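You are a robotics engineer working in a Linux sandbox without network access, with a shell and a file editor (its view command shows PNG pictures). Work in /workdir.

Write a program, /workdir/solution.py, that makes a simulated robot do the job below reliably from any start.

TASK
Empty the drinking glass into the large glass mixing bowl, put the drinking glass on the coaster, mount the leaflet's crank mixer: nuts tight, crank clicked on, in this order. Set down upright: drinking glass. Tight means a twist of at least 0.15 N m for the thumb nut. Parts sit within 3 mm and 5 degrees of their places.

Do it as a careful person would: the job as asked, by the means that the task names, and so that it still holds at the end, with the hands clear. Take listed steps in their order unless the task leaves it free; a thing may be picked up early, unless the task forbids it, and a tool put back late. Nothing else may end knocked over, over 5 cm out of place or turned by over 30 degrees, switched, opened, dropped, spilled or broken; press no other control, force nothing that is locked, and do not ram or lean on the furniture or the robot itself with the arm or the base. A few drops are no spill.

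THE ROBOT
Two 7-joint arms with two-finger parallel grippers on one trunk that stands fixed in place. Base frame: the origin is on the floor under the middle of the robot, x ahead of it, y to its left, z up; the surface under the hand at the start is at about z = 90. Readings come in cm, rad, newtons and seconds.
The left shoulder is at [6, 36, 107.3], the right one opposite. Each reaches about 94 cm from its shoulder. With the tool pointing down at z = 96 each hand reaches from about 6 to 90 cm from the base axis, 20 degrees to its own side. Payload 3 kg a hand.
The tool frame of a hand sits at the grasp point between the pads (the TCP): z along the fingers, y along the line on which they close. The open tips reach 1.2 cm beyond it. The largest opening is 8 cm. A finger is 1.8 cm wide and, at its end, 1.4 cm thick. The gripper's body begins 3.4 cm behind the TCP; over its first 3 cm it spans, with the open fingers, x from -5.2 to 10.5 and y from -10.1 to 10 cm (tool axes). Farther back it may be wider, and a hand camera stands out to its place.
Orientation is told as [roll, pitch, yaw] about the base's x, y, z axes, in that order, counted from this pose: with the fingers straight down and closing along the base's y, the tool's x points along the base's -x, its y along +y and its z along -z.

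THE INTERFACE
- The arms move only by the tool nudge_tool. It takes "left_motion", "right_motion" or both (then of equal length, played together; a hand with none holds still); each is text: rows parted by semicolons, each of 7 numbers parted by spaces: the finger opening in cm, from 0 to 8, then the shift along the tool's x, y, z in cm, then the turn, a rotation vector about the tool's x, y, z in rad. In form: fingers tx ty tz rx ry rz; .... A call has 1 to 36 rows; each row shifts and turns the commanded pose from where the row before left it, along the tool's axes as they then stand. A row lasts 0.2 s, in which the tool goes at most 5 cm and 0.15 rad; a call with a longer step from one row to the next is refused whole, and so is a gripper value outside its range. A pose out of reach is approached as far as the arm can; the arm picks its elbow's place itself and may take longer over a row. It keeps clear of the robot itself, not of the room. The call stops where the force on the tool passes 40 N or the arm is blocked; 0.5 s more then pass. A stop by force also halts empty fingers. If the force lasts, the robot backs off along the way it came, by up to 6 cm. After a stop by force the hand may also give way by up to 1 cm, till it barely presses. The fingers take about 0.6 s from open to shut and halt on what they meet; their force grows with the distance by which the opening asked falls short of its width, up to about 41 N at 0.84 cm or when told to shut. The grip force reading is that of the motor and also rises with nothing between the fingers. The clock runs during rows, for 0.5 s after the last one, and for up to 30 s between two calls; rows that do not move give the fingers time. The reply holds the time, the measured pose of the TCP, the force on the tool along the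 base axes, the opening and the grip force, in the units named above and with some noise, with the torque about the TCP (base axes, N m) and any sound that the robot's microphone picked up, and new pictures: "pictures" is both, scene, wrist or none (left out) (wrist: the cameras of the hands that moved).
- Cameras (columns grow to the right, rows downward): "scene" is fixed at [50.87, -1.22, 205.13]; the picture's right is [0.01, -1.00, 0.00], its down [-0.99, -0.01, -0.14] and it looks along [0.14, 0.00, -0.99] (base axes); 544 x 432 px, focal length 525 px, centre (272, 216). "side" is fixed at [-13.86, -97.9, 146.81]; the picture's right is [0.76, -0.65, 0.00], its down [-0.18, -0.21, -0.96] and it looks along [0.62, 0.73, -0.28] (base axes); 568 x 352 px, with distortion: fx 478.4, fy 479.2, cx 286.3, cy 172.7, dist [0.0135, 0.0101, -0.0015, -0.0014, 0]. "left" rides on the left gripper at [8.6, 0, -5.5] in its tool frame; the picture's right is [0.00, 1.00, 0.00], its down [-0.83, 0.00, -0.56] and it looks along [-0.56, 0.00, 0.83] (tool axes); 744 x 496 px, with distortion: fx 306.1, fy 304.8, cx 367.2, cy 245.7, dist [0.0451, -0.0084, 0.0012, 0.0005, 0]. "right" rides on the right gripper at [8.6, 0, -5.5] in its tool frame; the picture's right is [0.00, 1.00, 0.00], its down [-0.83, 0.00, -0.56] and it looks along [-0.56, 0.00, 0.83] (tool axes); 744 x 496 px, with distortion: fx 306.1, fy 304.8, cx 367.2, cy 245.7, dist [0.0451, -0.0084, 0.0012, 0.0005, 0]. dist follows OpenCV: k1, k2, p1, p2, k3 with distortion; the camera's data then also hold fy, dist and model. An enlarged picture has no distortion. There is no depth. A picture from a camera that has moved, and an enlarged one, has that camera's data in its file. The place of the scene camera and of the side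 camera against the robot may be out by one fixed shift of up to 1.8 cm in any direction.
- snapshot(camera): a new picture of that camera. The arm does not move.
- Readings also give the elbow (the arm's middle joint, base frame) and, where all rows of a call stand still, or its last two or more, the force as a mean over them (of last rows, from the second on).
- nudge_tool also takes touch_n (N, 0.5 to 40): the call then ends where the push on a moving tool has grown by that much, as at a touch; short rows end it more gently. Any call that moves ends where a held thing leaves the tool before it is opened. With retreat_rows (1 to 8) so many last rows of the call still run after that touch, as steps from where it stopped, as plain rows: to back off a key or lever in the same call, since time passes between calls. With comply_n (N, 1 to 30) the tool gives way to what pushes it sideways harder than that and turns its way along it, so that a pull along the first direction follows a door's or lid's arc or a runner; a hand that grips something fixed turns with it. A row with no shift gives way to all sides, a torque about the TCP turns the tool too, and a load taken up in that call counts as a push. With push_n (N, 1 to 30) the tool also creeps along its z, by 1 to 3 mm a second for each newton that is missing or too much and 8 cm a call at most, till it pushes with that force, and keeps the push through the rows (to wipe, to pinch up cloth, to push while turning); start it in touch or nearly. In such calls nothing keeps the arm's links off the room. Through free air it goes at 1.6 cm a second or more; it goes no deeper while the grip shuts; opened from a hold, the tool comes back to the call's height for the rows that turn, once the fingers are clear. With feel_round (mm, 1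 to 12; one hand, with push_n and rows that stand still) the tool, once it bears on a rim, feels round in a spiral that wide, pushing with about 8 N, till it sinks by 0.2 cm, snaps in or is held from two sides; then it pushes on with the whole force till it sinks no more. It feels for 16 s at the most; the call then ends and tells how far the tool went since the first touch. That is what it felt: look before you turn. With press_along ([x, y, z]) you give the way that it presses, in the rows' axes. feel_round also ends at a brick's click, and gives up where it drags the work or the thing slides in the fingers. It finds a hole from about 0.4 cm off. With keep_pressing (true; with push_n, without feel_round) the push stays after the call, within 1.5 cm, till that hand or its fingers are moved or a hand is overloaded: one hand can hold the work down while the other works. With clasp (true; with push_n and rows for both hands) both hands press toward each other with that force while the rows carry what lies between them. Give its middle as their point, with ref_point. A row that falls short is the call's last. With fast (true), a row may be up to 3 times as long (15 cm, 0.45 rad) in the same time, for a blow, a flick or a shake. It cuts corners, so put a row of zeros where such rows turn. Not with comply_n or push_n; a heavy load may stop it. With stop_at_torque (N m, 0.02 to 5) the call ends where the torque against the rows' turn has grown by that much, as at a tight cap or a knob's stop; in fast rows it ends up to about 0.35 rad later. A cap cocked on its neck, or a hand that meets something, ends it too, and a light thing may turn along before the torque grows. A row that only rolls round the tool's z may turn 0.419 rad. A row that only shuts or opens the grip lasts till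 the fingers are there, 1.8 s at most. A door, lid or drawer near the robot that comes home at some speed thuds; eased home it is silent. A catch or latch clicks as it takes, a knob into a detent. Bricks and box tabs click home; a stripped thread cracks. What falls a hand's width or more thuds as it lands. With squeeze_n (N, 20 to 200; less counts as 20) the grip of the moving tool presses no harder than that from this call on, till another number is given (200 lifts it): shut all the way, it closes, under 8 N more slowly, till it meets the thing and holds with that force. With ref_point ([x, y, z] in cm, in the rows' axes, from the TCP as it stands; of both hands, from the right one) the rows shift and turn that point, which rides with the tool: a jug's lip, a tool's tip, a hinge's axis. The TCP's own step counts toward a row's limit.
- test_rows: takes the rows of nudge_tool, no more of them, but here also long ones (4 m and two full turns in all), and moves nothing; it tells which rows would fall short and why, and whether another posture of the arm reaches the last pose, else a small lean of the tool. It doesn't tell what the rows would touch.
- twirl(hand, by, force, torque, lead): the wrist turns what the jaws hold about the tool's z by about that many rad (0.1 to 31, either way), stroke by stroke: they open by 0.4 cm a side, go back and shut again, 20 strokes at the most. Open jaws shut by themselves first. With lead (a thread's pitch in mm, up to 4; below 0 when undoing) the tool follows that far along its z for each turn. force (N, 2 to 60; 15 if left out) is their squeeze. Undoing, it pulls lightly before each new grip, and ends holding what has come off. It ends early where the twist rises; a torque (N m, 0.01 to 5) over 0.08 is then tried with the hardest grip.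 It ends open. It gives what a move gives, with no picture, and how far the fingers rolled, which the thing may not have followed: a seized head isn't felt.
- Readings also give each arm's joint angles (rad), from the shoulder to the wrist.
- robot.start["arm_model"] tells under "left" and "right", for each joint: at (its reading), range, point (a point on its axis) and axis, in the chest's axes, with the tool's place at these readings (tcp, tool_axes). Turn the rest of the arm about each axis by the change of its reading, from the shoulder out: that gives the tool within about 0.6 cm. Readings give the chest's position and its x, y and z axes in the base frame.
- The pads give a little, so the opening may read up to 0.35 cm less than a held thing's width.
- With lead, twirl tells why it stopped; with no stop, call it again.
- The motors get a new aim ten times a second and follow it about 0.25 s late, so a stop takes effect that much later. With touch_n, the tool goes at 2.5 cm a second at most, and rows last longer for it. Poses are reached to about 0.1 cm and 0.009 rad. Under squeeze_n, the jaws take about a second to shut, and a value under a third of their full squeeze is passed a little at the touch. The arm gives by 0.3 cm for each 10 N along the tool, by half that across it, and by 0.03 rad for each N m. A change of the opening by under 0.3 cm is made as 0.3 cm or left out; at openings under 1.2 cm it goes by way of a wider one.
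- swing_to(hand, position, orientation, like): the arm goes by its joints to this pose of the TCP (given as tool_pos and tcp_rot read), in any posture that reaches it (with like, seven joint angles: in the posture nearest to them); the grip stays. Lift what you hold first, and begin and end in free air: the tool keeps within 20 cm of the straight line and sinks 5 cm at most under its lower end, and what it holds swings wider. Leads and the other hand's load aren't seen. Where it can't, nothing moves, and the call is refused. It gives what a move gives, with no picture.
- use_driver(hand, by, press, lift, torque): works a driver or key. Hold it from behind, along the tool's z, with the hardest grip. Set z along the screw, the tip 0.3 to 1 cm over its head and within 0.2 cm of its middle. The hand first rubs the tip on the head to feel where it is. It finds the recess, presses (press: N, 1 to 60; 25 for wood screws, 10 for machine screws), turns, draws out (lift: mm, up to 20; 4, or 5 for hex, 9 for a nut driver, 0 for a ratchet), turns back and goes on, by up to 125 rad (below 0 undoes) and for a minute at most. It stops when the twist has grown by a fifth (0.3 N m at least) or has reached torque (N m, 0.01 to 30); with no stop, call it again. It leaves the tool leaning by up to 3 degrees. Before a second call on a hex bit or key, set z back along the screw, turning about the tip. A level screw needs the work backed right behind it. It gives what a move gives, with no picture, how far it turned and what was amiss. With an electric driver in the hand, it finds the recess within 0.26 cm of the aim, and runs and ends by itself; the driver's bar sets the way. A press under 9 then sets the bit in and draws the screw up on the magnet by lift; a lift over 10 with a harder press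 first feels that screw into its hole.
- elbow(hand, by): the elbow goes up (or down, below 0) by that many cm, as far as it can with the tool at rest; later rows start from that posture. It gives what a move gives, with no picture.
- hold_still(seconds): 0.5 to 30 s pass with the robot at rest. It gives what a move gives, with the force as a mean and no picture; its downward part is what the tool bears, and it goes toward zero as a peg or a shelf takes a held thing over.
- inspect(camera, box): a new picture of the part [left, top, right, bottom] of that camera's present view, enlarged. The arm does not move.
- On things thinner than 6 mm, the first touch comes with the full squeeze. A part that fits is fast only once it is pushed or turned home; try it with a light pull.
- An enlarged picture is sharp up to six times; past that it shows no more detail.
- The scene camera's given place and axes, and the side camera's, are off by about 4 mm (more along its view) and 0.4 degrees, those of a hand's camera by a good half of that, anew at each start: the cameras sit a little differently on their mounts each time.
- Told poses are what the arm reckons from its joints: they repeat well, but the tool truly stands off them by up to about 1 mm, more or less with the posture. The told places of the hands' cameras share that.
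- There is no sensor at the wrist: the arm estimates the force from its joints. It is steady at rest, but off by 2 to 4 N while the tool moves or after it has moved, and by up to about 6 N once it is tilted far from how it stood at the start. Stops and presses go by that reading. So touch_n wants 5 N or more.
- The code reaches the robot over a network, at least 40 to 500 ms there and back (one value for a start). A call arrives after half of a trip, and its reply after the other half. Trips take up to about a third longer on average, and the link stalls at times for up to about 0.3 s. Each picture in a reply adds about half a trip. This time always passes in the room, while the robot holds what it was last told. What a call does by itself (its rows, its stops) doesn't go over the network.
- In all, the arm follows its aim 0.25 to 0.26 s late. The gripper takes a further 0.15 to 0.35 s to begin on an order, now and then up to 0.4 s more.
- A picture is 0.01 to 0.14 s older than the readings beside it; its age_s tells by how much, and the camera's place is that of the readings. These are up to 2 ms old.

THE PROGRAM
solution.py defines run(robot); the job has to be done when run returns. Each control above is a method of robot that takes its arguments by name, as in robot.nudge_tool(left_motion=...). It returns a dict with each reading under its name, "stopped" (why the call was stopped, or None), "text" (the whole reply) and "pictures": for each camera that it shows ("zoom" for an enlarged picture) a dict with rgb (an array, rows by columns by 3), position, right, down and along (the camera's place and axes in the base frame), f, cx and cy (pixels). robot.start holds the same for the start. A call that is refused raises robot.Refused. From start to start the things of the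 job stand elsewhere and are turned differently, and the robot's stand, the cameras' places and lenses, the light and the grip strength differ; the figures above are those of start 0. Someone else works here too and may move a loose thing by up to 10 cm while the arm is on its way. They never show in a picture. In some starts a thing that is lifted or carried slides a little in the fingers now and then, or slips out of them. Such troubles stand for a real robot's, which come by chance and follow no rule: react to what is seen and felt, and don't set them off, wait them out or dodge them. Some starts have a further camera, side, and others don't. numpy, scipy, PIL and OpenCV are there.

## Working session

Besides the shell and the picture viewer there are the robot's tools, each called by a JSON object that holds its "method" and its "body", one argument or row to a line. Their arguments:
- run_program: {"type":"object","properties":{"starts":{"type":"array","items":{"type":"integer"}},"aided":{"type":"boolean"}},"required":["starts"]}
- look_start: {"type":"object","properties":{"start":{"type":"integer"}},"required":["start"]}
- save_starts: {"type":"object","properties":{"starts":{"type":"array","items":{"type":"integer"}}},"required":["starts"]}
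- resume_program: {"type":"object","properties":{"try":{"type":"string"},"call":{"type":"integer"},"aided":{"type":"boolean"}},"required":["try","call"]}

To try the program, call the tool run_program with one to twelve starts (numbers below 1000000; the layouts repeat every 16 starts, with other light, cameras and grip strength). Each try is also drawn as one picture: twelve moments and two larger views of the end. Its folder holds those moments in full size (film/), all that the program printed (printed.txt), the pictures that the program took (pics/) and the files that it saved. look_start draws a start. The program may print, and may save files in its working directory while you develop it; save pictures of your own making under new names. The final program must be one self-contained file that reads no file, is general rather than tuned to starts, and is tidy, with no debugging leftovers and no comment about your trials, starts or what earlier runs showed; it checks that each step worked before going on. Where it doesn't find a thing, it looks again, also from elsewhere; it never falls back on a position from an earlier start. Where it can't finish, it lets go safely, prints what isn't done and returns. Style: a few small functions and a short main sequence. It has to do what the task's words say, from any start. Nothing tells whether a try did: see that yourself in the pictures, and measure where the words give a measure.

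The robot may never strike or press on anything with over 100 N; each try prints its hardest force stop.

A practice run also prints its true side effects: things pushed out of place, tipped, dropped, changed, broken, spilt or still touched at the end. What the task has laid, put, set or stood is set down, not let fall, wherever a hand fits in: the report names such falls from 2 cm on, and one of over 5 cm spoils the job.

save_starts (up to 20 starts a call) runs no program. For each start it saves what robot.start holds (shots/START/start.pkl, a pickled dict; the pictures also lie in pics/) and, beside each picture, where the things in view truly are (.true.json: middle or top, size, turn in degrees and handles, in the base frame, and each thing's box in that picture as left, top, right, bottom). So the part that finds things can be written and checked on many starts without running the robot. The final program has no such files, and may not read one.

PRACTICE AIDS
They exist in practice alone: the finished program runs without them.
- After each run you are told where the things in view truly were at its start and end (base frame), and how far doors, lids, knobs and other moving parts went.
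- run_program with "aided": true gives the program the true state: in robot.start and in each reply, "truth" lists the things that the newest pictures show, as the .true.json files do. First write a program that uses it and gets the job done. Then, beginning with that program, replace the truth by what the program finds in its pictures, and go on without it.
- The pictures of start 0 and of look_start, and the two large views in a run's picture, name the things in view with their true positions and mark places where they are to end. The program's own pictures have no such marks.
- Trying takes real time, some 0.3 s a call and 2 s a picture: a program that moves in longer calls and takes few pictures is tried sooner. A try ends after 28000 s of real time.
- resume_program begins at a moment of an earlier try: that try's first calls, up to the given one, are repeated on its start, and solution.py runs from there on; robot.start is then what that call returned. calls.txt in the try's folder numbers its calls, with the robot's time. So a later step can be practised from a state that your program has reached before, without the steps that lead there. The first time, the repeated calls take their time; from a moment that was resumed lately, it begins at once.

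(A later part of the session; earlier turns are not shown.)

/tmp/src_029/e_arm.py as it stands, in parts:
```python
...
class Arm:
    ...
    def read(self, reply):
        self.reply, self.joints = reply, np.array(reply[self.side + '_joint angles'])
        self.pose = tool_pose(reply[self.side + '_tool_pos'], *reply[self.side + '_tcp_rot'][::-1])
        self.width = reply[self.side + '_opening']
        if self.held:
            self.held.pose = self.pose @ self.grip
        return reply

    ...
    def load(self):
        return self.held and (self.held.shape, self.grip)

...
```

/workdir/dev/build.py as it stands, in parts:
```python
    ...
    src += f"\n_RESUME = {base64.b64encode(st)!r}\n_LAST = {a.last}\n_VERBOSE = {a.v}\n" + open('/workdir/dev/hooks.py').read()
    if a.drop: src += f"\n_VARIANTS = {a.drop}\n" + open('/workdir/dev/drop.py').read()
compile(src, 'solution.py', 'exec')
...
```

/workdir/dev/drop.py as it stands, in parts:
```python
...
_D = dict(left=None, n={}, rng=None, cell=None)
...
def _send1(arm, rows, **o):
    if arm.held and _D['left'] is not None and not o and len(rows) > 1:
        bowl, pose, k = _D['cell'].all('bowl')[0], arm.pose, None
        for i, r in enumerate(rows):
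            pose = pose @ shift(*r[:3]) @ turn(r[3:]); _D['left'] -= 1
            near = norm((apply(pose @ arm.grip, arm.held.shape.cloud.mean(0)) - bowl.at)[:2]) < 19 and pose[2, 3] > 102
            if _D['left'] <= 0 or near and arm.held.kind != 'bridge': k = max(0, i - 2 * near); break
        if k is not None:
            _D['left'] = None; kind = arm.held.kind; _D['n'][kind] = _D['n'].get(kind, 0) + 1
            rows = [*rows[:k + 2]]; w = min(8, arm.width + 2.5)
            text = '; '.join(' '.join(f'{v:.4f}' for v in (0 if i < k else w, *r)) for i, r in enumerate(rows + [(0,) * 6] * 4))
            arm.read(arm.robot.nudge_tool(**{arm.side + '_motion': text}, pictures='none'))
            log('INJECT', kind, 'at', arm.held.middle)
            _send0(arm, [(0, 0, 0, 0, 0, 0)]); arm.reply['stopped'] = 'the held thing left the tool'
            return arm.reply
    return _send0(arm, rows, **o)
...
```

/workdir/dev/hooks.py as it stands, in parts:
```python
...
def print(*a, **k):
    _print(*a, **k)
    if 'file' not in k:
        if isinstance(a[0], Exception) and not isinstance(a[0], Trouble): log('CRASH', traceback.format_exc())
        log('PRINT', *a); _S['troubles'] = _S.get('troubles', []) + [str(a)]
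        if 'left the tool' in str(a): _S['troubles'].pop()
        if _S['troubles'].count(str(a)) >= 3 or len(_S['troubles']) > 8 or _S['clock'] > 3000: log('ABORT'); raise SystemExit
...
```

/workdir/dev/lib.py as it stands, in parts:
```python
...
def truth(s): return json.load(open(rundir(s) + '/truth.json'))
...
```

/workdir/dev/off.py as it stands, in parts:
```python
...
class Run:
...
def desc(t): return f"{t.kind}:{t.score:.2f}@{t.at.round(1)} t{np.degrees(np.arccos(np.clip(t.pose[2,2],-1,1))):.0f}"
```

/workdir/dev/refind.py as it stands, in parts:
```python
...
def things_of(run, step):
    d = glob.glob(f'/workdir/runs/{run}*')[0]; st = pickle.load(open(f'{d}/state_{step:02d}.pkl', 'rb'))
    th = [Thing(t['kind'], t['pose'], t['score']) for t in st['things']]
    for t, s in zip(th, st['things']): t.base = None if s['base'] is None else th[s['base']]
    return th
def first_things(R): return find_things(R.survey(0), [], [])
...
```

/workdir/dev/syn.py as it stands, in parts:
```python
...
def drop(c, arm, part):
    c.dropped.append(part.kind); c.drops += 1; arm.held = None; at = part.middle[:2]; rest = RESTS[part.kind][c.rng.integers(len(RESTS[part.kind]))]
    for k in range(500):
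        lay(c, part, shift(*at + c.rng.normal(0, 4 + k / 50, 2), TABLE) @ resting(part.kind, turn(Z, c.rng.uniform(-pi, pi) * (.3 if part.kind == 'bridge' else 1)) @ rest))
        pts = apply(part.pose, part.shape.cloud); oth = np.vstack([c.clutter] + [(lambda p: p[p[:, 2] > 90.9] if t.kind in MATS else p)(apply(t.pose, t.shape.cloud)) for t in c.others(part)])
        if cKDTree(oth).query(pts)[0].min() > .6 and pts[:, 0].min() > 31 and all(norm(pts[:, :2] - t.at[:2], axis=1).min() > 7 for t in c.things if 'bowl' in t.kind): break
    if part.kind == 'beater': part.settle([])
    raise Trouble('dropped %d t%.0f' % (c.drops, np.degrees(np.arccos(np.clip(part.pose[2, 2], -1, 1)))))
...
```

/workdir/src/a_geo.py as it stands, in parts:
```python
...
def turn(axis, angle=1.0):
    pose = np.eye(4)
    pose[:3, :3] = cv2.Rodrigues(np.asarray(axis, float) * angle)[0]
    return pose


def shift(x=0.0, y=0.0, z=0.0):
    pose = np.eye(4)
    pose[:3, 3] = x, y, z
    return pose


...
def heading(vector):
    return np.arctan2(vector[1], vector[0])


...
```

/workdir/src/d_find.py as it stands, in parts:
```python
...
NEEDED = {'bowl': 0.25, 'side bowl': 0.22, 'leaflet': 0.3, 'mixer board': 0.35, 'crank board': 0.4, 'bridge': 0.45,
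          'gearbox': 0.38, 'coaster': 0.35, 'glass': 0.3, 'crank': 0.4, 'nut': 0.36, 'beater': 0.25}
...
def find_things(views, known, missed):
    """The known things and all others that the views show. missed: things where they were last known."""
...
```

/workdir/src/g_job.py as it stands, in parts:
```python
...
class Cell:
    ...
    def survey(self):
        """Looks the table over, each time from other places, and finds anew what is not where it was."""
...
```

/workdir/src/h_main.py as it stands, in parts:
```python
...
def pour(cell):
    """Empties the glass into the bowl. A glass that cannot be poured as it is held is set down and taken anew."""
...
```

```bash
cd /workdir; cat src/h_main.py; cat dev/hooks.py; cat dev/refind.py
```

```text
# ---------------------------------------------------------------- the job

def slide_bowl(cell, moves):
    """Drags the bowl by its rim, by the first of the moves for which there is room."""
    cell.overview()
    bowl = cell.all('bowl')[0]
    room = cell.room(*cell.stack(bowl))
    for move in moves:
        swept = apply(bowl.pose, bowl.shape.cloud) + np.linspace(move / 5, move, 5)[:, None]
        if room.tree.query(swept)[0].min() > 1.2 and swept[..., 0].min() > 29:
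            choices = [(arm, grasp) for arm, grasp in open_grasps(cell.arms, bowl, MOUNT, cell.failed)
                       if room.hand_gap(shift(*move) @ bowl.pose @ grasp.pose, grasp.opening) > 0.5]
            ahead = unit(move) @ bowl.pose[:3, :3]
            arm = cell.reach_for(bowl, sorted(choices, key=lambda choice: -round(ahead @ place(choice[1].pose))))
            arm.set_fingers(0)
            moved = arm.drag(move, 22)
            cell.slid += moved
            cell.relocate(bowl, shift(*moved) @ bowl.pose)
            return cell.let_go()
    raise Trouble('there is no room to slide the bowl')


def fetch(cell, parts, suits=None):
    """Takes one of the parts and returns the arm. The bowl is slid away from one that lies too close under it."""
    if found := cell.plan(parts, suits):
        return cell.take(*found)
    kind, apart = parts[0].kind, min([(cell.all('bowl')[0].at - part.middle) * [1, 1, 0] for part in parts], key=norm)
    moves = [apply(spin, length * X) for length in (9, 5) for spin in all_ways(shift(), 24)]
    moves = [move for move in moves if move @ unit(apart) > 3 and norm(cell.slid + move) < 15]
    if kind == 'glass' or not 6 < norm(apart) < 22 or not moves:
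        raise Trouble(f'no hand can get at the {kind}')
    slide_bowl(cell, sorted(moves, key=lambda move: -move @ apart))
    raise Trouble(f'the bowl had to be slid away from the {kind}')


def slide_back(cell):
    if norm(cell.slid) > 2.5:
        slide_bowl(cell, [-share * cell.slid for share in (1, 0.85, 0.7)])
    if norm(cell.slid) > 4:
        raise Trouble('the bowl is not back in its place')


def tip(cell, arm, poses):
    """Takes the glass through the poses and back, by the hold that it has then. Tells whether it has run empty."""
    glass = arm.held
    try:
        arm.go(*poses @ inv(arm.grip), step=1, angle=0.036)
        arm.read(cell.robot.hold_still(seconds=3))
        cell.look(arm)
        return glass.pose[2, 2] < -0.1
    finally:
        arm.go(*[pose @ inv(arm.grip) for pose in poses[::-1] if pose[2, 2] > min(glass.pose[2, 2], 0.99)])


def pour(cell):
    """Empties the glass into the bowl. A glass that cannot be poured as it is held is set down and taken anew."""
    bowl, glasses = cell.all('bowl')[0], cell.all('glass')
    for _ in range(4):
        arm = cell.holder() or fetch(cell, glasses, lambda arm, grip, _: plan_pour(cell.room(*glasses), arm, grip, bowl))
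        cell.make_way(arm)
        if not arm.glass_slipped and (plan := plan_pour(cell.room(), arm, arm.grip, bowl)):
            arm.go(*plan[0], step=2.5)
            cell.measure(bowl, [cell.look(arm)])
            if not arm.glass_slipped and tip(cell, arm, plan[1] @ arm.grip):
                return
        cell.put_aside(arm)
    raise Trouble('the glass does not get empty')


def mount(cell, kind, count=1):
    """Goes on till so many parts of a kind are seated."""
    if kind == 'bridge':
        cell.overview()
    for _ in range(9):
        for part in cell.others():
            if part.kind == kind != 'crank' and not part.base:
                cell.note_seat(part)
        if sum(bool(part.base) for part in cell.all(kind)) >= count:
            return
        cell.put(cell.holder() or fetch(cell, cell.all(kind, loose=True)))
    raise Trouble(f'the {kind} does not stay in its place')


def from_above(arms, part):
    return [(arm, grasp) for arm, grasp in open_grasps(arms, part, MOUNT, []) if grasp.pose[2, 2] < -0.999]


def stroke(arm, sink, step, torque):
    """Grips the nut with the wrist wound back and turns it on. Tells whether the twist rose to torque."""
    arm.roll(arm.spare_roll()[0])
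    arm.set_fingers(0)
    if abs(arm.width - arm.grasp.width) > 0.5:
        raise Trouble('the fingers have no good hold on the nut')
    stopped = arm.roll(min(12 * step, arm.spare_roll()[1]), step, sink, stop_at_torque=torque)['stopped']
    arm.set_fingers(arm.grasp.opening)
    return 'torque' in (stopped or '')


def run_down(arm, nut, gearbox):
    """Turns the nut till it is tight, follows it down and leaves the wrist as it was. Tells whether it got tight."""
    wound = arm.spare_roll()[0]
    try:
        for _ in range(14):
            sink = np.clip(apply(inv(gearbox.pose), nut.at)[2] - 0.4, 0, 0.076)
            nut.pose = shift(z=-sink) @ nut.pose
            if stroke(arm, sink, 0.4, 0.27) and stroke(arm, 0, 0.1, 0.3) and stroke(arm, 0, 0.1, 0.27):
                return True
    finally:
        arm.set_fingers(arm.grasp.opening)
        arm.roll(arm.spare_roll()[0] - wound)


def screw(cell):
    """One hand steadies the far end of the bridge while the other turns a nut till it is felt and seen to be tight."""
    gearbox, nut = cell.all('gearbox')[0], next(nut for nut in cell.all('nut') if nut.base and not nut.tight)
    end = np.sign(apply(inv(gearbox.pose), nut.at)[0])
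    helper, arm = sorted(cell.arms, key=lambda arm: arm.sign * (nut.at - gearbox.at)[1])
    cell.reach_for(gearbox, product([helper], grasps(CARRY, (-7.5 * end, 0, -0.3), 4.8, [90 - 90 * end], (-25, -20, -32))))
    cell.close(helper, gearbox)
    for highest in (0.52, 0.55, 0.6, 0.7):
        cell.reach_for(nut, from_above([arm], nut))
        firm = run_down(arm, nut, gearbox)
        views = [cell.look(arm)]
        cell.release(arm, nut)
        views.append(cell.look(arm))
        seen = [part.refit(views, [0.3, 0.3, 0.4, 0.003, 0.003, 0.05], cell.screens(part))[0] for part in (gearbox, nut)]
        height = place(seen[1] - seen[0])[2]
        cell.measure(gearbox, views)
        nut.pose, nut.tight = gearbox.pose @ shift(STUD * end, 0, np.clip(height, 0.4, 1)), firm and height < highest
        if nut.tight:
            return cell.release(helper, gearbox)
    raise Trouble('the nut does not get tight')


def centre(cell, kind):
    """Moves the mixer back to the middle of the bowl by one of its parts, should it have shifted."""
    bowl, gearbox, handle = [cell.all(name)[0] for name in ('bowl', 'gearbox', kind)]
    for tolerance in (0.12, 0.14, 0.17, 0.2, 0.23):
        cell.measure(gearbox, [cell.overview()])
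        askew = (heading(gearbox.pose[:3, 0]) % pi - pi / 2) * (handle is gearbox)
        change = shift(*bowl.at[:2]) @ turn(Z, -askew) @ shift(*-gearbox.at[:2])
        if norm((bowl.at - gearbox.at)[:2]) < tolerance and abs(askew) < 0.04:
            return
        arm = cell.reach_for(handle, from_above(cell.arms, handle))
        cell.close(arm, handle)
        arm.feel(change @ arm.pose, step=0.1)
        cell.relocate(gearbox, change @ gearbox.pose)
        cell.release(arm, handle)
    raise Trouble('the mixer does not stay in the middle of the bowl')


STEPS = [('empty the glass into the bowl', pour), ('put the glass on the coaster', mount, 'glass'),
         ('set the bridge on the bowl', mount, 'bridge'), ('hang the first beater', mount, 'beater'),
         ('hang the second beater', mount, 'beater', 2), ('leave the bowl in its place', slide_back),
         ('put the gearbox on', mount, 'gearbox'), ('put the first nut on', mount, 'nut'), ('tighten it', screw),
         ('put the second nut on', mount, 'nut', 2), ('tighten it', screw),
         ('set the mixer straight', centre, 'gearbox'), ('click the crank on', mount, 'crank'),
         ('leave the bowl in its place', slide_back),
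         ('leave the mixer in the middle of the bowl', centre, 'crank')]


def attempt(cell, step, *details):
    """Does a step and tells whether it worked. After a mishap it looks everything over and tries anew."""
    for tries in range(10):
        try:
            if tries:
                cell.let_go()
            if tries or not cell.things:
                cell.survey()
            step(cell, *details)
            return True
        except Exception as trouble:
            print(trouble)
    return False


def withdraw(cell):
    cell.let_go()
    if arm := cell.holder():
        cell.set_down(arm)
    cell.make_way()


def run(robot):
    cell = Cell(robot)
    for done, (_, *step) in enumerate(STEPS):
        if not attempt(cell, *step):
            print('Not done:', '; '.join(name for name, *_ in STEPS[done:]))
            break
    attempt(cell, withdraw)


# ================================================================ development hooks
import base64, pickle, time, traceback
np.set_printoptions(precision=2, suppress=True, linewidth=200)
_log = open('log.txt', 'w')
_S = dict(calls=0, truth=[], clock=0, pic=0, t0=time.time())
def log(*a):
    print(f"[{_S['calls']}]", *a, file=_log, flush=True)
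class Proxy:
    def __init__(s, r): s.r, s.start, s.Refused = r, r.start, r.Refused
    def __getattr__(s, name):
        def call(**k):
            rep = getattr(s.r, name)(**k); _S['calls'] += 1
            if isinstance(rep, dict):
                if name == 'snapshot': _S['truth'] = rep.get('truth') or []; _S['pic'] = _S['calls']
                _S['clock'] = rep.get('clock', _S['clock'])
                extra = [l.replace('the force on the tool changed by as much as was asked', 'TOUCH')[:100] for l in rep.get('text', '').split('\n') if l.startswith(('stopped', 'heard', 'fingers rolled')) or 'short' in l]
                if name == 'test_rows':
                    if extra: log('    test', rep['text'][:150])
                    return rep
                if name == 'swing_to': log('    swing', k['hand'])
                if 'stop_at_torque' in k: extra.append(rep[('left' if 'left_motion' in k else 'right') + '_moment'])
                side = k.get('hand') or ('left' if 'left_motion' in k else 'right')
                if name == 'twirl' or extra or 'push_n' in k or (_VERBOSE and name == 'nudge_tool'):
                    log('   ', name, side, {a: b for a, b in k.items() if a in ('touch_n', 'push_n')}, rep.get(side + '_tool_pos'), 'F', rep.get(side + '_ft_force'), 'op', rep.get(side + '_opening'), extra)
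            return rep
        return call
_NAMES = {'bowl': ['large glass mixing bowl'], 'bridge': ['mixer bridge'], 'glass': ['drinking glass'], 'nut': ['thumb nut']}
_MID = {'glass': (0, 0, 5.4), 'bowl': (0, 0, 5.15), 'coaster': (0, 0, .3), 'bridge': (0, 0, .3), 'beater': (0, 0, -3.8), 'gearbox': (0, 0, 2.35), 'nut': (0, 0, .8), 'crank': (2.85, 0, 2.3)}
def _err(th):
    if th.kind not in _MID: return ''
    c = apply(th.pose, _MID[th.kind])
    T = [t for t in _S['truth'] if t['name'] in _NAMES.get(th.kind, [th.kind]) and 'centre' in t]
    tilt = np.degrees(np.arccos(min(1, th.pose[2, 2])))
    txt = f"at {c} yaw {np.degrees(heading(th.pose[:3, 0])):.1f} tilt {tilt:.1f}"
    if T:
        t = min(T, key=lambda t: norm(c - t['centre'])); txt += f" ERR {c - t['centre']} true yaw {t.get('yaw')} tilt {t.get('tilt')}"
    return txt
def _overlay(view, th, tag):
    im = (np.exp(view.image) - 16).clip(0, 255).astype(np.uint8)[:, :, ::-1].copy()
    m = match_edges(th.shape, th.pose, view, .06)
    for u, r in zip(view.project(m[:, :3]), m):
        ok = r[7] * np.exp(-.5 * (r[6] / .08) ** 2) > .4
        cv2.circle(im, tuple((u * 16).astype(int)), 18, (0, 255, 0) if ok else (255, 0, 255), -1, cv2.LINE_AA, 4)
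    cv2.putText(im, f"{_S['pic']} {tag} {th.kind}", (8, 24), 0, .8, (0, 255, 255), 2)
    cv2.imwrite(f"ov_{_S['pic']:03d}_{tag}_{th.kind.replace(' ', '')}.jpg", im)
_refit = Thing.refit
def _refit2(s, views, *a, **k):
    r = _refit(s, views, *a, **k); _S['refits'] = _S.get('refits', [])[-3:] + [r[0]]; _S['scores'] = _S.get('scores', []) + [round(float(r[1]), 2)]; _S['views'] = views; _S['tried'] = Thing(s.kind, r[0]); return r
Thing.refit = _refit2
def _wrap(cls, name, before=None, after=None):
    f = getattr(cls, name)
    def g(s, *a, **k):
        if before: before(s, *a)
        try: r = f(s, *a, **k)
        except Trouble as e:
            if not getattr(e, 'seen', 0):
                e.seen = 1; log('TROUBLE in', name, e, _S.get('scores'))
                if name in ('look', 'measure'): _overlay(_S['views'][-1], _S['tried'], 'fail')
            raise
        if after: after(s, r, *a)
        return r
    setattr(cls, name, g)
def _clear(*a): _S['scores'] = []
_stroke = stroke
def stroke(arm, *a):
    r = _stroke(arm, *a); log('   stroke', a, r, 'q7 %.2f' % arm.joints[6]); return r
_screw = screw
def screw(cell):
    try: _screw(cell)
    finally: log('  nuts', [(round(n.at[2] - cell.all('gearbox')[0].at[2], 2), n.tight) for n in cell.all('nut')], [t['centre'] for t in _S['truth'] if 'nut' in t['name']])
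def _probe(arm, tag, n):
    wound = arm.spare_roll()[0]; arm.roll(wound + 0.5); m = lambda: arm.reply[arm.side + '_moment'][2]
    arm.send(np.zeros((3, 6))); out = [m()]; arm.set_fingers(0); arm.send(np.zeros((3, 6))); out.append(m()); q = arm.joints[6]
    for _ in range(n):
        arm.send([(0, 0, 0, 0, 0, 0.03)] + [(0,) * 6] * 2); out.append((round(abs(arm.joints[6] - q), 3).item(), m()))
        if abs(m() - out[1]) > 0.9: break
    f = arm.reply[arm.side + '_finger_force']; arm.set_fingers(arm.grasp.opening); arm.send(np.zeros((3, 6))); log('   PROBE', tag, arm.side, 'grip', f, out, m())
    arm.roll(arm.spare_roll()[0] - wound)
_run_down = run_down
def run_down(arm, nut, gearbox):
    first = _S['downs'] = _S.get('downs', 0) + 1
    if first == 1 and _PROBE: _probe(arm, 'loose', 6)
    r = _run_down(arm, nut, gearbox); log('   ran down', r)
    if first == 1 and _PROBE: _probe(arm, 'tight', 14)
    return r
_PROBE = False
_centre = centre
def centre(cell, kind):
    try: _centre(cell, kind)
    finally:
        T = {t['name']: np.array(t['centre']) for t in _S['truth'] if 'centre' in t}
        log('  centred', kind, 'est', (cell.all('gearbox')[0].at - cell.all('bowl')[0].at)[:2], 'true', [(T[n] - T['large glass mixing bowl'])[:2] for n in ('gearbox', 'mixer bridge') if n in T and 'large glass mixing bowl' in T])
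STEPS[:] = [(s[0], centre, *s[2:]) if s[1] is _centre else s for s in STEPS]
STEPS[:] = [(s[0], screw) if s[1] is _screw else s for s in STEPS]
def _after_look(c, r, arm):
    if arm.held:
        log('  held', arm.held.kind, _S['scores'][:3], max(_S['scores']), 'slid %.2f' % arm.held.distance(arm.pose @ _S['grip']), 'w', arm.width, _err(arm.held)); _overlay(_S['views'][-1], arm.held, 'held')
def _before_look(c, arm): _clear(); _S['grip'] = arm.grip
_wrap(Cell, 'look', _before_look, _after_look)
_wrap(Cell, 'measure', _clear, lambda c, r, th, views, *a: (log('  meas', th.kind, _S['scores'], f'n{len(views)} moved {r:.2f}', _err(th)), _overlay(views[-1], th, 'meas')))
_wrap(Cell, 'survey', None, lambda c, r, *a: log('survey', ' '.join(f'{t.kind}:{t.score:.2f}@{t.at[:2].round(0)}' for t in c.things)))
def _tdesc(T): return f"{place(T)} lean {np.degrees(np.arccos(-T[2,2])):.0f} yaw {np.degrees(heading(-T[:3,0])):.0f}"
_wrap(Cell, 'approach', lambda c, room, part, p: log('approach', part.kind, p.arm.side, 'w', p.grasp.width, 'use', p.grasp.use, _tdesc(p.entry[-1]), p.push), lambda c, r, room, part, p: log('  at', _tdesc(p.arm.pose), 'q', p.arm.joints))
_wrap(Cell, 'close', None, lambda c, r, arm, part: log('  closed', arm.width, arm.reply[arm.side + '_finger_force']))
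_wrap(Cell, 'take')
_wrap(Cell, 'lower', lambda c, arm, seat, pose, *a: log('lower', arm.held.kind, 'on', 'table' if seat.base is c.table else seat.base.kind, _tdesc(seat.base.pose @ pose @ inv(arm.grip))),
      lambda c, r, arm, seat, pose, *a: log('  lowered', r, 'off', arm.held.at - place(seat.base.pose @ pose), 'dist %.2f' % arm.held.distance(seat.base.pose @ pose), 'q', arm.joints))
_wrap(Cell, 'put', None, lambda c, r, *a: log('put done'))
_wrap(Arm, 'drag', None, lambda a, r, m, *_: log('  dragged', m, r, 'w', a.width, a.reply[a.side + '_ft_force']))
def _dump(cell, k):
    ix = lambda t: cell.things.index(t) if t in cell.things else None
    st = dict(step=k, calls=_S['calls'], things=[{**t.__dict__, 'shape': None, 'base': ix(t.base)} for t in cell.things],
              cell={a: None if a == 'planned' else [] if a in ('missed', 'glimpses') else b for a, b in cell.__dict__.items() if a not in ('robot', 'arms', 'things', 'table')},
              arms=[{**a.__dict__, 'robot': None, 'reply': None, 'held': ix(a.held), 'grasp': a.grasp and tuple(a.grasp)} for a in cell.arms])
    pickle.dump(st, open(f'state_{k:02d}.pkl', 'wb'))
def _restore(robot, st):
    cell = Cell.__new__(Cell); cell.__dict__.update(st['cell']); cell.robot = robot; cell.table = Thing('coaster', shift(z=TABLE))
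    cell.things = [Thing(d['kind'], d['pose']) for d in st['things']]
    for t, d in zip(cell.things, st['things']): t.__dict__.update({**d, 'shape': t.shape, 'base': None if d['base'] is None else cell.things[d['base']]})
    cell.arms = []
    for d in st['arms']:
        a = Arm.__new__(Arm); a.__dict__.update(d); a.robot = robot; a.held = None if d['held'] is None else cell.things[d['held']]; a.grasp = d['grasp'] and Grasp(*d['grasp']); cell.arms.append(a)
    _S['calls'] = st['calls']
    return cell
_attempt = attempt
_wrap(Cell, 'let_go', lambda c: log('LETGO'))
_wrap(Cell, 'put_aside', lambda *a: log('ASIDE'))
_wrap(Cell, 'release', lambda c, arm, part: arm.held and arm.glass_slipped and log('WEDGED'))
_wrap(Cell, 'set_down', lambda *a: log('SETDOWN'))
_wrap(Cell, 'plan', lambda *a: _S.update(tp=time.process_time()), lambda *a: log('planned in %.0f s' % (time.process_time() - _S['tp'])))
_wrap(Arm, 'go')
_print = print
def print(*a, **k):
    _print(*a, **k)
    if 'file' not in k:
        if isinstance(a[0], Exception) and not isinstance(a[0], Trouble): log('CRASH', traceback.format_exc())
        log('PRINT', *a); _S['troubles'] = _S.get('troubles', []) + [str(a)]
        if 'left the tool' in str(a): _S['troubles'].pop()
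        if _S['troubles'].count(str(a)) >= 3 or len(_S['troubles']) > 8 or _S['clock'] > 3000: log('ABORT'); raise SystemExit
def attempt(cell, step, *details):
    k = _S['step'] = _S.get('step', -1) + 1
    try: _dump(cell, k)
    except Exception as e: log('no dump', e)
    log('==== step', k, step.__name__, *details, 'clock', _S['clock'], 'real %.0f' % (time.time() - _S['t0']))
    if k >= _LAST: raise SystemExit
    return _attempt(cell, step, *details)
_run = run
def run(robot):
    robot = Proxy(robot)
    try:
        if _RESUME:
            st = pickle.loads(base64.b64decode(_RESUME)); cell = _restore(robot, st); _S['step'] = st['step'] - 1
            del STEPS[:st['step']]; Cell.__new__ = lambda *a: cell; Cell.__init__ = lambda *a: None
            _run(robot)
        else: _run(robot)
    except SystemExit: pass
    except Exception: log(traceback.format_exc()); _print(traceback.format_exc()[-150:])
    log('end clock', _S['clock'], 'real %.0f' % (time.time() - _S['t0']))
"""refind.py run step first kinds... : seeks these kinds anew in the survey that begins at a call."""
import sys; sys.path.insert(0, '/workdir/dev')
from off import *
def things_of(run, step):
    d = glob.glob(f'/workdir/runs/{run}*')[0]; st = pickle.load(open(f'{d}/state_{step:02d}.pkl', 'rb'))
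    th = [Thing(t['kind'], t['pose'], t['score']) for t in st['things']]
    for t, s in zip(th, st['things']): t.base = None if s['base'] is None else th[s['base']]
    return th
def first_things(R): return find_things(R.survey(0), [], [])
if __name__ == '__main__':
    run, step = sys.argv[1], int(sys.argv[2]); R = Run(run); th = things_of(run, step) or first_things(R)
    for first in eval(sys.argv[3]):
        lost = [t for t in th if t.kind in sys.argv[4:] and not t.base]; known = [t for t in th if t not in lost]; t0 = time.time()
        print(first, [desc(t) + ' y%.0f' % np.degrees(heading(t.pose[:3, 2 if t.kind == 'beater' else 0])) for t in find_things(R.survey(first), known, lost)[len(known):]], '%.0fs' % (time.time() - t0), flush=True)
```

```bash
cd /workdir; cat dev/off.py | head -70; ls runs | tail -25 | tr '\n' ' '; ls dev/*.py | tr '\n' ' '
```

```text
"""Offline views of a run's pictures."""
from lib import *
class Run:
    def __init__(s, run):
        s.S = shots(run); s.calls = sorted(s.S); side = lambda n: 'left' if 'left' in os.path.basename(s.S[n]) else 'right'; s.side = side
        s.C = {sd: calib([load(s.S[n]) for n in s.calls[:8] if side(n) == sd])[0] for sd in ('left', 'right')}
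    def view(s, n, g=8): return view_of(load(s.S[n]), s.C[s.side(n)], g)
    def survey(s, first): return [s.view(n) for n in [n for n in s.calls if n >= first][:8]]
def desc(t): return f"{t.kind}:{t.score:.2f}@{t.at.round(1)} t{np.degrees(np.arccos(np.clip(t.pose[2,2],-1,1))):.0f}"
026_start32 027_start33 027_start34 027_start35 027_start36 027_start37 027_start38 027_start39 027_start40 028_start41 028_start43 028_start45 028_start46 028_start47 028_start48 028_start49 028_start50 028_start51 028_start52 029_start60 029_start61 029_start62 029_start63 029_start64 029_start65 dev/b1.py dev/base.py dev/build.py dev/bz.py dev/cal1.py dev/cal2.py dev/cal3.py dev/cal4.py dev/cal5.py dev/cal6.py dev/cal7.py dev/cal8.py dev/cl1.py dev/cl2.py dev/det1.py dev/det2.py dev/dims.py dev/dims2.py dev/drop.py dev/exp.py dev/fit1.py dev/g1.py dev/gl.py dev/gl2.py dev/hooks.py dev/l2.py dev/lay.py dev/lay2.py dev/lf.py dev/lib.py dev/mont.py dev/off.py dev/pl1.py dev/pl2.py dev/pl3.py dev/refind.py dev/rep.py dev/seq.py dev/slip.py dev/strokes.py dev/syn.py dev/t1.py dev/t10.py dev/t11.py dev/t12.py dev/t13.py dev/t14.py dev/t15.py dev/t16.py dev/t17.py dev/t2.py dev/t3.py dev/t4.py dev/t5.py dev/t6.py dev/t7.py dev/t8.py dev/t9.py dev/top.py dev/util.py dev/w1.py dev/w2.py dev/w3.py dev/w4.py dev/w5.py 
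```

```bash
cd /workdir; cat dev/lib.py | head -50; cat dev/det2.py | head -40; ls runs | tr '\n' ' ' | cut -c1-3000
```

```text
import glob, json, os, sys, time, pickle
SRC = ''.join(open(f).read() for f in sorted(glob.glob('/workdir/src/[a-z]_*.py')))
exec(compile(SRC, 'solution', 'exec'))
np.set_printoptions(precision=3, suppress=True, linewidth=200)
def load(path):
    path = path.replace('.png', '').replace('.json', '')
    p = json.load(open(path + '.json'))
    p = {k: (np.array(v, float) if isinstance(v, list) else v) for k, v in p.items()}
    p['rgb'] = cv2.imread(path + '.png')[:, :, ::-1].copy()
    return p
def save(name, *ims, cols=None):
    cols = cols or len(ims)
    ims = [np.dstack([i] * 3) if i.ndim == 2 else i for i in ims]
    rows = [ims[i:i + cols] for i in range(0, len(ims), cols)]
    out = []
    for r in rows:
        h = max(i.shape[0] for i in r)
        out.append(np.hstack([np.pad(i, ((0, h - i.shape[0]), (0, 0), (0, 0))) for i in r]))
    w = max(i.shape[1] for i in out)
    cv2.imwrite('/workdir/pics/' + name + '.png', np.vstack([np.pad(i, ((0, 0), (0, w - i.shape[1]), (0, 0))) for i in out])[:, :, ::-1].astype(np.uint8))
def rundir(s): return glob.glob(f'/workdir/runs/00[56]_start{s}')[0]
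def truth(s): return json.load(open(rundir(s) + '/truth.json'))
def rgb_of(view): return (np.exp(view.image) - 16).clip(0, 255).astype(np.uint8)
def overlay(view, items, k=1, im=None, spread=0.06, crop=None, hidden=False):
    if im is None: im = cv2.resize(rgb_of(view), None, fx=k, fy=k, interpolation=cv2.INTER_CUBIC)
    allp = []
    for shape, pose in items:
        m = match_edges(shape, pose, view, spread)
        if hidden:
            for u in (view.project(apply(pose, shape.cloud)) + .5) * k - .5: cv2.circle(im, tuple((u * 16).astype(int)), 10, (0, 200, 255), -1, cv2.LINE_AA, 4)
        if not len(m): continue
        uv = (view.project(m[:, :3]) + .5) * k - .5; allp.append(uv)
        for u, r in zip(uv, m):
            ok = r[7] * np.exp(-.5 * (r[6] / max(spread, .08)) ** 2) > .4
            cv2.circle(im, tuple((u * 16).astype(int)), 14, (0, 255, 0) if ok else (255, 0, 255), -1, cv2.LINE_AA, 4)
    if crop and allp:
        u = np.vstack(allp); a = np.maximum(u.min(0) - crop, 0).astype(int); b = (u.max(0) + crop).astype(int)
        im = im[a[1]:b[1], a[0]:b[0]]
    return im
def fitto(im, w, h):
    k = min(w / im.shape[1], h / im.shape[0]); im = cv2.resize(im, None, fx=k, fy=k, interpolation=cv2.INTER_AREA)[:h, :w]
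    return np.pad(im, ((0, h - im.shape[0]), (0, w - im.shape[1]), (0, 0)))
def mount_of(pic, tool):
    return inv(tool) @ View(pic).camera
def describe(T):
    return f"{place(T).round(2)} yaw {np.degrees(heading(T[:3,0])):.1f} z {T[:3,2].round(3)}"
CAM = np.eye(4); CAM[:3] = np.transpose([[0, 1, 0], unit(np.array([-0.827, 0, -0.562])), unit(np.array([-0.562, 0, 0.827])), [8.555, 0, -5.405]])
def tool_of(pic): return View(pic).camera @ inv(CAM)
def calib(pics, B=np.eye(4)):
    V = [View(p, B @ inv(tool_of(p))) for p in pics]
from lib import *
NAMES = {'bowl': ['large glass mixing bowl'], 'side bowl': ['glass flour bowl', 'glass potato bowl'], 'leaflet': ['mixer leaflet'], 'bridge': ['mixer bridge'], 'glass': ['drinking glass'], 'nut': ['thumb nut']}
def err(th, T):
    lo, hi = th.shape.edges[:, :3].min(0), th.shape.edges[:, :3].max(0); c = apply(th.pose, (lo + hi) / 2)
    if th.kind == 'leaflet': c = th.at
    d = [norm((np.array(t.get('centre', t.get('top'))) - c)[:2]) for t in T if t['name'] in NAMES.get(th.kind, [th.kind])]
    return min(d) if d else -1
if __name__ == '__main__':
  for s in map(int, sys.argv[1:]):
    sv, zv = dataset(s); T = truth(s)
    t0 = time.time()
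    th = find_things(sv, [])
    pickle.dump([(t.kind, t.pose, t.score) for t in th], open(f'things{s}.pkl', 'wb'))
    print(s, '%.0fs' % (time.time() - t0), len(th), ' '.join('%s %.2f%s' % (t.kind[:6], t.score, '' if 0 <= err(t, T) < .45 else '(%.1f)' % err(t, T)) for t in th), flush=True)
002_start0 003_start12 004_start0 005_start0 005_start1 005_start2 005_start3 005_start5 005_start6 005_start7 005_start8 006_start10 006_start11 006_start12 006_start13 006_start14 006_start15 006_start4 006_start9 007_start12 008_start12 009_start12 010_start12 011_start12 012_start12 013_start12 014_start0 014_start1 014_start2 014_start3 015_start12 016_start0 016_start2 016_start5 016_start9 017_start9 018_start3 019_start0 019_start2 019_start5 019_start9 020_start7 021_start18 021_start23 021_start25 021_start26 022_start16 022_start17 022_start19 022_start20 022_start21 022_start22 022_start25 022_start26 023_start24 023_start27 023_start28 023_start29 023_start30 023_start31 023_start32 023_start42 024_start24 024_start27 024_start28 024_start29 024_start30 024_start31 024_start32 024_start42 025_start28 025_start29 025_start32 025_start44 026_start28 026_start29 026_start30 026_start32 027_start33 027_start34 027_start35 027_start36 027_start37 027_start38 027_start39 027_start40 028_start41 028_start43 028_start45 028_start46 028_start47 028_start48 028_start49 028_start50 028_start51 028_start52 029_start60 029_start61 029_start62 029_start63 029_start64 029_start65 
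```

```bash
cd /workdir; cat > dev/reg.py <<'E'
"""reg.py runs... : the first survey anew, against the things known after the pour."""
import sys; sys.path.insert(0, '/workdir/dev')
from refind import *
import warnings
for run in sys.argv[1:]:
    R = Run(run); t0 = time.time(); new = first_things(R)
    try: old = things_of(run, 1)
    except Exception: old = []
    out = []
    for t in old:
        d = min([norm(t.middle - n.middle) for n in new if n.kind == t.kind], default=99)
        if d > 0.7 and t.kind != 'glass': out.append(f'{t.kind} {d:.1f}')
    print(run, '%.0fs' % (time.time() - t0), len(old), len(new), 'min', min((round(t.score - NEEDED[t.kind], 2), t.kind) for t in new), out, flush=True)
E
cat dev/drop.py | sed -n 11,17p
python - <<'E'
s=open('/workdir/dev/drop.py').read()
s=s.replace("if _D['left'] <= 0 or near and arm.held.kind != 'bridge': k = max(0, i - 2 * near); break","near = near and arm.held.kind != 'bridge'\n            if _D['left'] <= 0 and not near: k = i; break")
open('/workdir/dev/drop.py','w').write(s)
E
(OMP_NUM_THREADS=1 python dev/reg.py 027_start33 027_start34 027_start35 027_start36 027_start37 027_start38 027_start39 027_start40 028_start41 028_start43 028_start45 028_start46 028_start47 028_start48 028_start49 028_start50 028_start51 028_start52 026_start28 024_start42 > /tmp/reg.txt 2>&1 &) ; OMP_NUM_THREADS=1 python dev/refind.py 029_start65 1 "(284,312,341)" nut; grep -n "survey\|PRINT" runs/028_start41/log.txt | cut -c1-150 | head
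```

```text
def _send1(arm, rows, **o):
    if arm.held and _D['left'] is not None and not o and len(rows) > 1:
        bowl, pose, k = _D['cell'].all('bowl')[0], arm.pose, None
        for i, r in enumerate(rows):
            pose = pose @ shift(*r[:3]) @ turn(r[3:]); _D['left'] -= 1
            near = norm((apply(pose @ arm.grip, arm.held.shape.cloud.mean(0)) - bowl.at)[:2]) < 19 and pose[2, 3] > 102
            if _D['left'] <= 0 or near and arm.held.kind != 'bridge': k = max(0, i - 2 * near); break
284 ['nut:0.44@[55.1  5.2 91.4] t93 y147'] 9s
312 ['nut:0.59@[ 59.3   6.8 103. ] t0 y0'] 10s
341 [] 11sgrep: runs/028_start41/log.txt: No such file or directory
```

```bash
cd /workdir; ls runs/029_start65/*.pkl | tr '\n' ' '; grep -n "survey\|PRINT\|INJECT\|====" runs/029_start65/log.txt | cut -c1-110 | head -40; head -c 1500 runs/028_start41/printed.txt; ls runs/028_start41/pics | sed -n '1,200p' | grep png | tr '\n' ' ' | cut -c1-1500
```

```text
runs/029_start65/state_00.pkl runs/029_start65/state_01.pkl runs/029_start65/state_02.pkl runs/029_start65/state_03.pkl 2:[0] ==== step 0 mount bridge clock 0 real 0
3:[28] survey side bowl:0.67@[ 59. -32.] bowl:0.55@[59. 15.] side bowl:0.42@[ 88. -28.] leaflet:0.52@[94. 17.]
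23:[62] ==== step 1 mount gearbox clock 117.1 real 202
33:[78] INJECT gearbox at [ 56.4   32.98 107.57]
35:[79] PRINT the left arm fell short: the held thing left the tool
37:[107] survey side bowl:0.67@[ 59. -32.] bowl:0.55@[59. 15.] side bowl:0.42@[ 88. -28.] leaflet:0.52@[94. 17
57:[137] ==== step 2 mount nut clock 262.3 real 339
67:[153] INJECT nut at [ 50.34  -3.86 109.76]
69:[154] PRINT the right arm fell short: the held thing left the tool
72:[187] survey side bowl:0.67@[ 59. -32.] bowl:0.55@[59. 15.] side bowl:0.42@[ 88. -28.] leaflet:0.52@[94. 17
99:[229] ==== step 3 mount nut 2 clock 397.7 real 421
104:[235] PRINT the nut cannot be taken as planned
106:[264] survey side bowl:0.67@[ 59. -32.] bowl:0.55@[59. 15.] side bowl:0.42@[ 88. -28.] leaflet:0.52@[94. 1
117:[282] INJECT nut at [ 50.22  -1.36 109.97]
119:[283] PRINT the left arm fell short: the held thing left the tool
121:[311] survey side bowl:0.67@[ 59. -32.] bowl:0.55@[59. 15.] side bowl:0.42@[ 88. -28.] leaflet:0.52@[94. 1
122:[311] PRINT the nut is not to be seen
124:[340] survey side bowl:0.67@[ 59. -32.] bowl:0.55@[59. 15.] side bowl:0.42@[ 88. -28.] leaflet:0.52@[94. 1
125:[340] PRINT the nut is not to be seen
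127:[369] survey side bowl:0.67@[ 59. -32.] bowl:0.55@[59. 15.] side bowl:0.42@[ 88. -28.] leaflet:0.52@[94. 1
128:[369] PRINT the nut is not to be seen
the left arm fell short: stopped in row 1 (left hand): the held thing left the tool; the commanded pose is now the measured one
the bridge is not to be seen
the bridge is not to be seen
the bridge is not to be seen
the bridge is not to be seen
the bridge is not to be seen
the bridge is not to be seen
the bridge is not to be seen
the bridge is not to be seen
the bridge is not to be seen
Not done: set the bridge on the bowl; hang the first beater; hang the second beater; leave the bowl in its place; put the gearbox on; put the first nut on; tighten it; put the second nut on; tighten it; set the mixer straight; click the crank on; leave the mixer in the middle of the bowl
000_left.png 000_right.png 000_scene.png 000_side.png 005_left.png 009_left.png 012_left.png 015_left.png 021_right.png 024_right.png 028_right.png 031_right.png 040_right.png 046_right.png 049_right.png 052_right.png 058_right.png 064_right.png 069_right.png 077_right.png 083_right.png 086_right.png 089_right.png 092_right.png 098_right.png 104_right.png 109_right.png 113_right.png 120_left.png 126_left.png 130_left.png 133_left.png 135_left.png 144_left.png 147_left.png 151_left.png 154_left.png 159_right.png 162_right.png 166_right.png 169_right.png 176_left.png 181_left.png 184_left.png 187_left.png 190_left.png 195_right.png 199_right.png 202_right.png 205_right.png 212_left.png 216_left.png 219_left.png 222_left.png 226_left.png 231_right.png 234_right.png 237_right.png 240_right.png 247_left.png 251_left.png 254_left.png 257_left.png 261_left.png 268_right.png 271_right.png 274_right.png 277_right.png 284_left.png 288_left.png 291_left.png 294_left.png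 298_left.png 303_right.png 306_right.png 309_right.png 312_right.png 319_left.png 323_left.png 326_left.png 329_left.png 332_left.png 338_right.png 341_right.png 344_right.png 347_right.png 354_left.png 358_left.png 361_left.png 364_left.png 367_left.png 372_right.png 375_right.png 378_right.png 381_right.png 388_left.png 392_left.png 395_left.png 398_left.png 401_left.png 
```

```bash
cd /workdir; cat > /tmp/h2.py <<'E'
import sys; sys.path.insert(0, '/workdir/dev')
from refind import *
R = Run('029_start65'); th = things_of('029_start65', 3)
print([desc(t) for t in th if t.kind=='nut'])
for first in (284,312,341):
    lost=[t for t in th if t.kind=='nut' and not t.base]; known=[t for t in th if t not in lost]
    lost[0].pose=shift(50,-1.4,110)
    print(first,[desc(t) for t in find_things(R.survey(first),known,lost)[len(known):]],flush=True)
R = Run('028_start41'); th = first_things(R); print([desc(t) for t in th if t.kind in('bowl','bridge')])
bowl=[t for t in th if t.kind=='bowl'][0]
for first in (144,181,216):
    lost=[t for t in th if t.kind=='bridge']; known=[t for t in th if t not in lost and t.kind!='glass']
    lost[0].pose=shift(*bowl.at+14*Z)@turn(Z,pi/2); t0=time.time()
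    print(first,[desc(t)+' y%.0f'%np.degrees(heading(t.pose[:3,0])) for t in find_things(R.survey(first),known,lost)[len(known):]],time.time()-t0,flush=True)
import json; T=json.load(open('/workdir/runs/028_start41/truth.json')); print(str(T)[:100])
E
OMP_NUM_THREADS=1 python /tmp/h2.py; cat /tmp/reg.txt
```

```text
027_start33 39s 15 15 min (np.float64(0.08), 'crank') ['beater 6.9']Traceback (most recent call last):
  File "/tmp/h2.py", line 3, in <module>
    R = Run('029_start65'); th = things_of('029_start65', 3)
                                 ~~~~~~~~~^^^^^^^^^^^^^^^^^^
  File "/workdir/dev/refind.py", line 5, in things_of
    d = glob.glob(f'/workdir/runs/{run}*')[0]; st = pickle.load(open(f'{d}/state_{step:02d}.pkl', 'rb'))
                                                    ~~~~~~~~~~~^^^^^^^^^^^^^^^^^^^^^^^^^^^^^^^^^^^^^^^^^
EOFError: Ran out of input
```

```bash
cd /workdir; grep -n "no dump" runs/029*/log.txt | head -3 | cut -c1-200; ls -la runs/029_start65/*.pkl | cut -c20-; sed -i "s/th = things_of('029_start65', 3)/th = things_of('029_start65', 1); [t for t in th if t.kind=='gearbox'][0].pose = [t for t in th if t.kind=='bridge'][0].pose@shift(z=.68); n=[t for t in th if t.kind=='nut'][0]; n.base=th[0]; n.pose=shift(59.3,6.8,103)/" /tmp/h2.py; OMP_NUM_THREADS=1 python /tmp/h2.py; cat /tmp/reg.txt; grep "survey\|PRINT" runs/027_start33/log.txt | cut -c1-420 | head -5
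```

```text
runs/029_start64/log.txt:74:[189] no dump Can't pickle <class '<run_path>.Thing'>: import of module '<run_path>' failed
runs/029_start64/log.txt:108:[267] no dump Can't pickle <class '<run_path>.Thing'>: import of module '<run_path>' failed
runs/029_start64/log.txt:142:[344] no dump Can't pickle <class '<run_path>.Thing'>: import of module '<run_path>' failed
agent  5205 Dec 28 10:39 runs/029_start65/state_00.pkl
agent 85734 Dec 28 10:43 runs/029_start65/state_01.pkl
agent     0 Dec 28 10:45 runs/029_start65/state_02.pkl
agent     0 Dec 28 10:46 runs/029_start65/state_03.pkl
['nut:0.66@[ 59.3   6.8 103. ] t0', 'nut:0.66@[ 51.2 -10.8  90.8] t0']
284 ['nut:0.44@[55.1  5.2 91.4] t93']
312 []
341 []
['bowl:0.44@[65.1  4.9 90. ] t0', 'bridge:0.52@[59.1 36.5 93. ] t0']
144 ['bridge:0.61@[ 65.2   5.  101.3] t0 y90', 'glass:0.47@[ 70.1 -28.6  90.6] t0 y0'] 52.66879606246948
181 ['bridge:0.62@[ 65.2   5.  101.3] t0 y89', 'glass:0.56@[ 70.1 -28.7  90.6] t0 y-0'] 48.1380512714386
216 ['bridge:0.68@[ 65.2   5.1 101.3] t0 y89', 'glass:0.55@[ 70.  -28.7  90.6] t0 y0'] 52.60412049293518
027_start33 39s 15 15 min (np.float64(0.08), 'crank') ['beater 6.9']
027_start34 44s 15 15 min (np.float64(0.06), 'beater') ['beater 16.1', 'beater 6.4']
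027_start35 46s 15 15 min (np.float64(0.13), 'side bowl') []
027_start36 38s 15 14 min (np.float64(0.01), 'beater') ['beater 30.8', 'beater 28.8']
027_start37 43s 15 15 min (np.float64(0.1), 'glass') []
027_start38 46s 15 14 min (np.float64(0.15), 'crank board') ['beater 10.3']
[28] survey side bowl:0.75@[ 59. -31.] bowl:0.59@[59. 15.] side bowl:0.43@[ 89. -28.] leaflet:0.54@[94. 17.] mixer board:0.52@[62. 41.] crank board:0.52@[53. -9.] bridge:0.62@[59. 47.] gearbox:0.55@[56. 36.] coaster:0.59@[ 70. -18.] glass:0.51@[66. -3.] nut:0.63@[49. -6.] nut:0.61@[ 51. -11.] beater:0.48@[75. 49.] crank:0.47@[56. -6.] beater:0.41@[82. 32.]Traceback (most recent call last):
  File "/tmp/h2.py", line 15, in <module>
    import json; T=json.load(open('/workdir/runs/028_start41/truth.json')); print(str(T)[:100])
                             ~~~~^^^^^^^^^^^^^^^^^^^^^^^^^^^^^^^^^^^^^^^^
FileNotFoundError: [Errno 2] No such file or directory: '/workdir/runs/028_start41/truth.json'
```

```bash
cd /workdir; cat > /tmp/h3.py <<'E'
import sys; sys.path.insert(0, '/workdir/dev')
from refind import *
for run in sys.argv[1:]:
    R = Run(run); new = first_things(R); old = things_of(run, 1)
    f = lambda t: desc(t) + ' y%.0f' % np.degrees(heading(t.pose[:3, 2]))
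    print(run, 'old', [f(t) for t in old if t.kind=='beater'], 'new', [f(t) for t in new if t.kind=='beater'], [desc(t) for t in new if t.kind in ('bowl','mixer board')], flush=True)
E
OMP_NUM_THREADS=1 python /tmp/h3.py 027_start33 027_start34 027_start36 027_start38; cat /tmp/reg.txt; for r in 34 36 38; do grep "survey\|PRINT\|approach beater\|meas beater" runs/027_start$r/log.txt | sed 's/.*glass:/glass:/' | cut -c1-200 | head -5; done
```

```text
027_start33 old ['beater:0.48@[75.  49.  92.8] t85 y92', 'beater:0.41@[81.6 31.8 92. ] t85 y51'] new ['beater:0.48@[75.  49.1 92.8] t85 y92', 'beater:0.37@[81.5 31.7 92.5] t82 y-136'] ['bowl:0.58@[58.8 15.2 90. ] t0', 'mixer board:0.54@[62.3 41.  90. ] t0']
027_start34 old ['beater:0.65@[ 73.7  14.6 101.2] t0 y129', 'beater:0.54@[85.9 20.4 92. ] t91 y-12'] new ['beater:0.41@[85.4 20.3 92. ] t80 y144', 'beater:0.31@[85.9 20.3 91.9] t87 y-180'] ['bowl:0.44@[70.  -4.9 90. ] t0', 'mixer board:0.57@[67.4 20.7 90. ] t0']
027_start36 old ['beater:0.54@[ 82.   34.5 100.9] t1 y148', 'beater:0.48@[ 75.2  34.6 100.7] t2 y-163'] new ['beater:0.26@[72.4  6.3 92.1] t84 y-13'] ['bowl:0.43@[70.2 15.2 90. ] t0', 'mixer board:0.49@[68.8 40.9 90. ] t0']
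027_start38 old ['beater:0.62@[ 76.2  14.1 101.2] t0 y-105', 'beater:0.53@[74.7 22.3 92.7] t82 y-174'] new ['beater:0.54@[74.7 22.2 92.7] t82 y-174'] ['bowl:0.48@[70.  -4.9 90. ] t0', 'mixer board:0.58@[63.3 20.4 90. ] t0']
027_start33 39s 15 15 min (np.float64(0.08), 'crank') ['beater 6.9']
027_start34 44s 15 15 min (np.float64(0.06), 'beater') ['beater 16.1', 'beater 6.4']
027_start35 46s 15 15 min (np.float64(0.13), 'side bowl') []
027_start36 38s 15 14 min (np.float64(0.01), 'beater') ['beater 30.8', 'beater 28.8']
027_start37 43s 15 15 min (np.float64(0.1), 'glass') []
027_start38 46s 15 14 min (np.float64(0.15), 'crank board') ['beater 10.3']
027_start39 40s 15 14 min (np.float64(0.2), 'mixer board') ['beater 17.4', 'beater 1.4']
027_start40 36s 15 15 min (np.float64(0.01), 'beater') ['beater 12.4']
028_start41 40s 0 15 min (np.float64(0.04), 'nut') []
028_start43 42s 0 15 min (np.float64(0.01), 'beater') []
028_start45 45s 0 15 min (np.float64(0.19), 'bridge') []
028_start46 47s 0 13 min (np.float64(0.13), 'crank') []
028_start47 45s 0 15 min (np.float64(0.2), 'bridge') []
glass:0.65@[ 71. -23.] nut:0.67@[ 54. -33.] nut:0.66@[ 54. -26.] beater:0.65@[74. 15.] crank:0.57@[ 65. -36.] beater:0.54@[86. 20.]
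[98] approach beater left w 1.4 use 2 [ 73.74  14.59 103.1 ] lean 0 yaw 1 None
[101]   meas beater [0.65] n1 moved 0.11 at [73.81 14.65 97.35] yaw 0.8 tilt 0.2 ERR [ 0.01 -0.05 -0.05] true yaw -90.0 tilt 0
[104]   meas beater [0.69] n2 moved 0.06 at [73.84 14.63 97.31] yaw 0.8 tilt 0.1 ERR [ 0.04 -0.07 -0.09] true yaw -90.0 tilt 0
[107]   meas beater [0.67] n1 moved 0.11 at [73.87 14.61 97.28] yaw 0.8 tilt 0.7 ERR [ 0.07  0.01 -0.12] true yaw -90.0 tilt 0
glass:0.47@[73. -3.] nut:0.70@[54. -5.] nut:0.62@[ 55. -12.] beater:0.54@[82. 34.] crank:0.51@[64. -5.] beater:0.48@[75. 35.]
[99] approach beater left w 1.4 use 2 [ 81.94  34.47 102.82] lean 1 yaw 1 None
[102]   meas beater [0.65] n1 moved 0.28 at [82.07 34.22 97.17] yaw 1.2 tilt 1.4 ERR [ 0.37 -0.08 -0.23] true yaw -91.0 tilt 0
[105]   meas beater [0.72] n2 moved 0.17 at [81.98 34.24 97.28] yaw 1.2 tilt 1.2 ERR [ 0.28 -0.06 -0.12] true yaw -91.0 tilt 0
[108]   meas beater [0.67] n1 moved 0.13 at [81.91 34.28 97.3 ] yaw 1.2 tilt 0.7 ERR [ 0.21 -0.02 -0.1 ] true yaw -91.0 tilt 0
glass:0.57@[ 79. -22.] nut:0.72@[ 54. -32.] nut:0.71@[ 53. -28.] beater:0.62@[76. 14.] crank:0.59@[ 60. -20.] beater:0.53@[75. 22.]
[128] approach beater left w 1.4 use 2 [ 76.19  14.1  103.14] lean 0 yaw -0 None
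[131]   meas beater [0.68] n1 moved 0.09 at [76.17 14.07 97.37] yaw -0.1 tilt 0.6 ERR [ 0.07  0.07 -0.03] true yaw -90.0 tilt 0
[134]   meas beater [0.74] n2 moved 0.02 at [76.17 14.06 97.37] yaw -0.1 tilt 0.6 ERR [ 0.07  0.06 -0.03] true yaw -90.0 tilt 0
[137]   meas beater [0.46, 0.45, 0.43, 0.41, 0.46, 0.35, 0.41, 0.48, 0.49] n1 moved 0.67 at [75.97 14.15 97.35] yaw -11.6 tilt 1.8 ERR [-0.03  0.15 -0.05] true yaw -90.0 tilt 0
```

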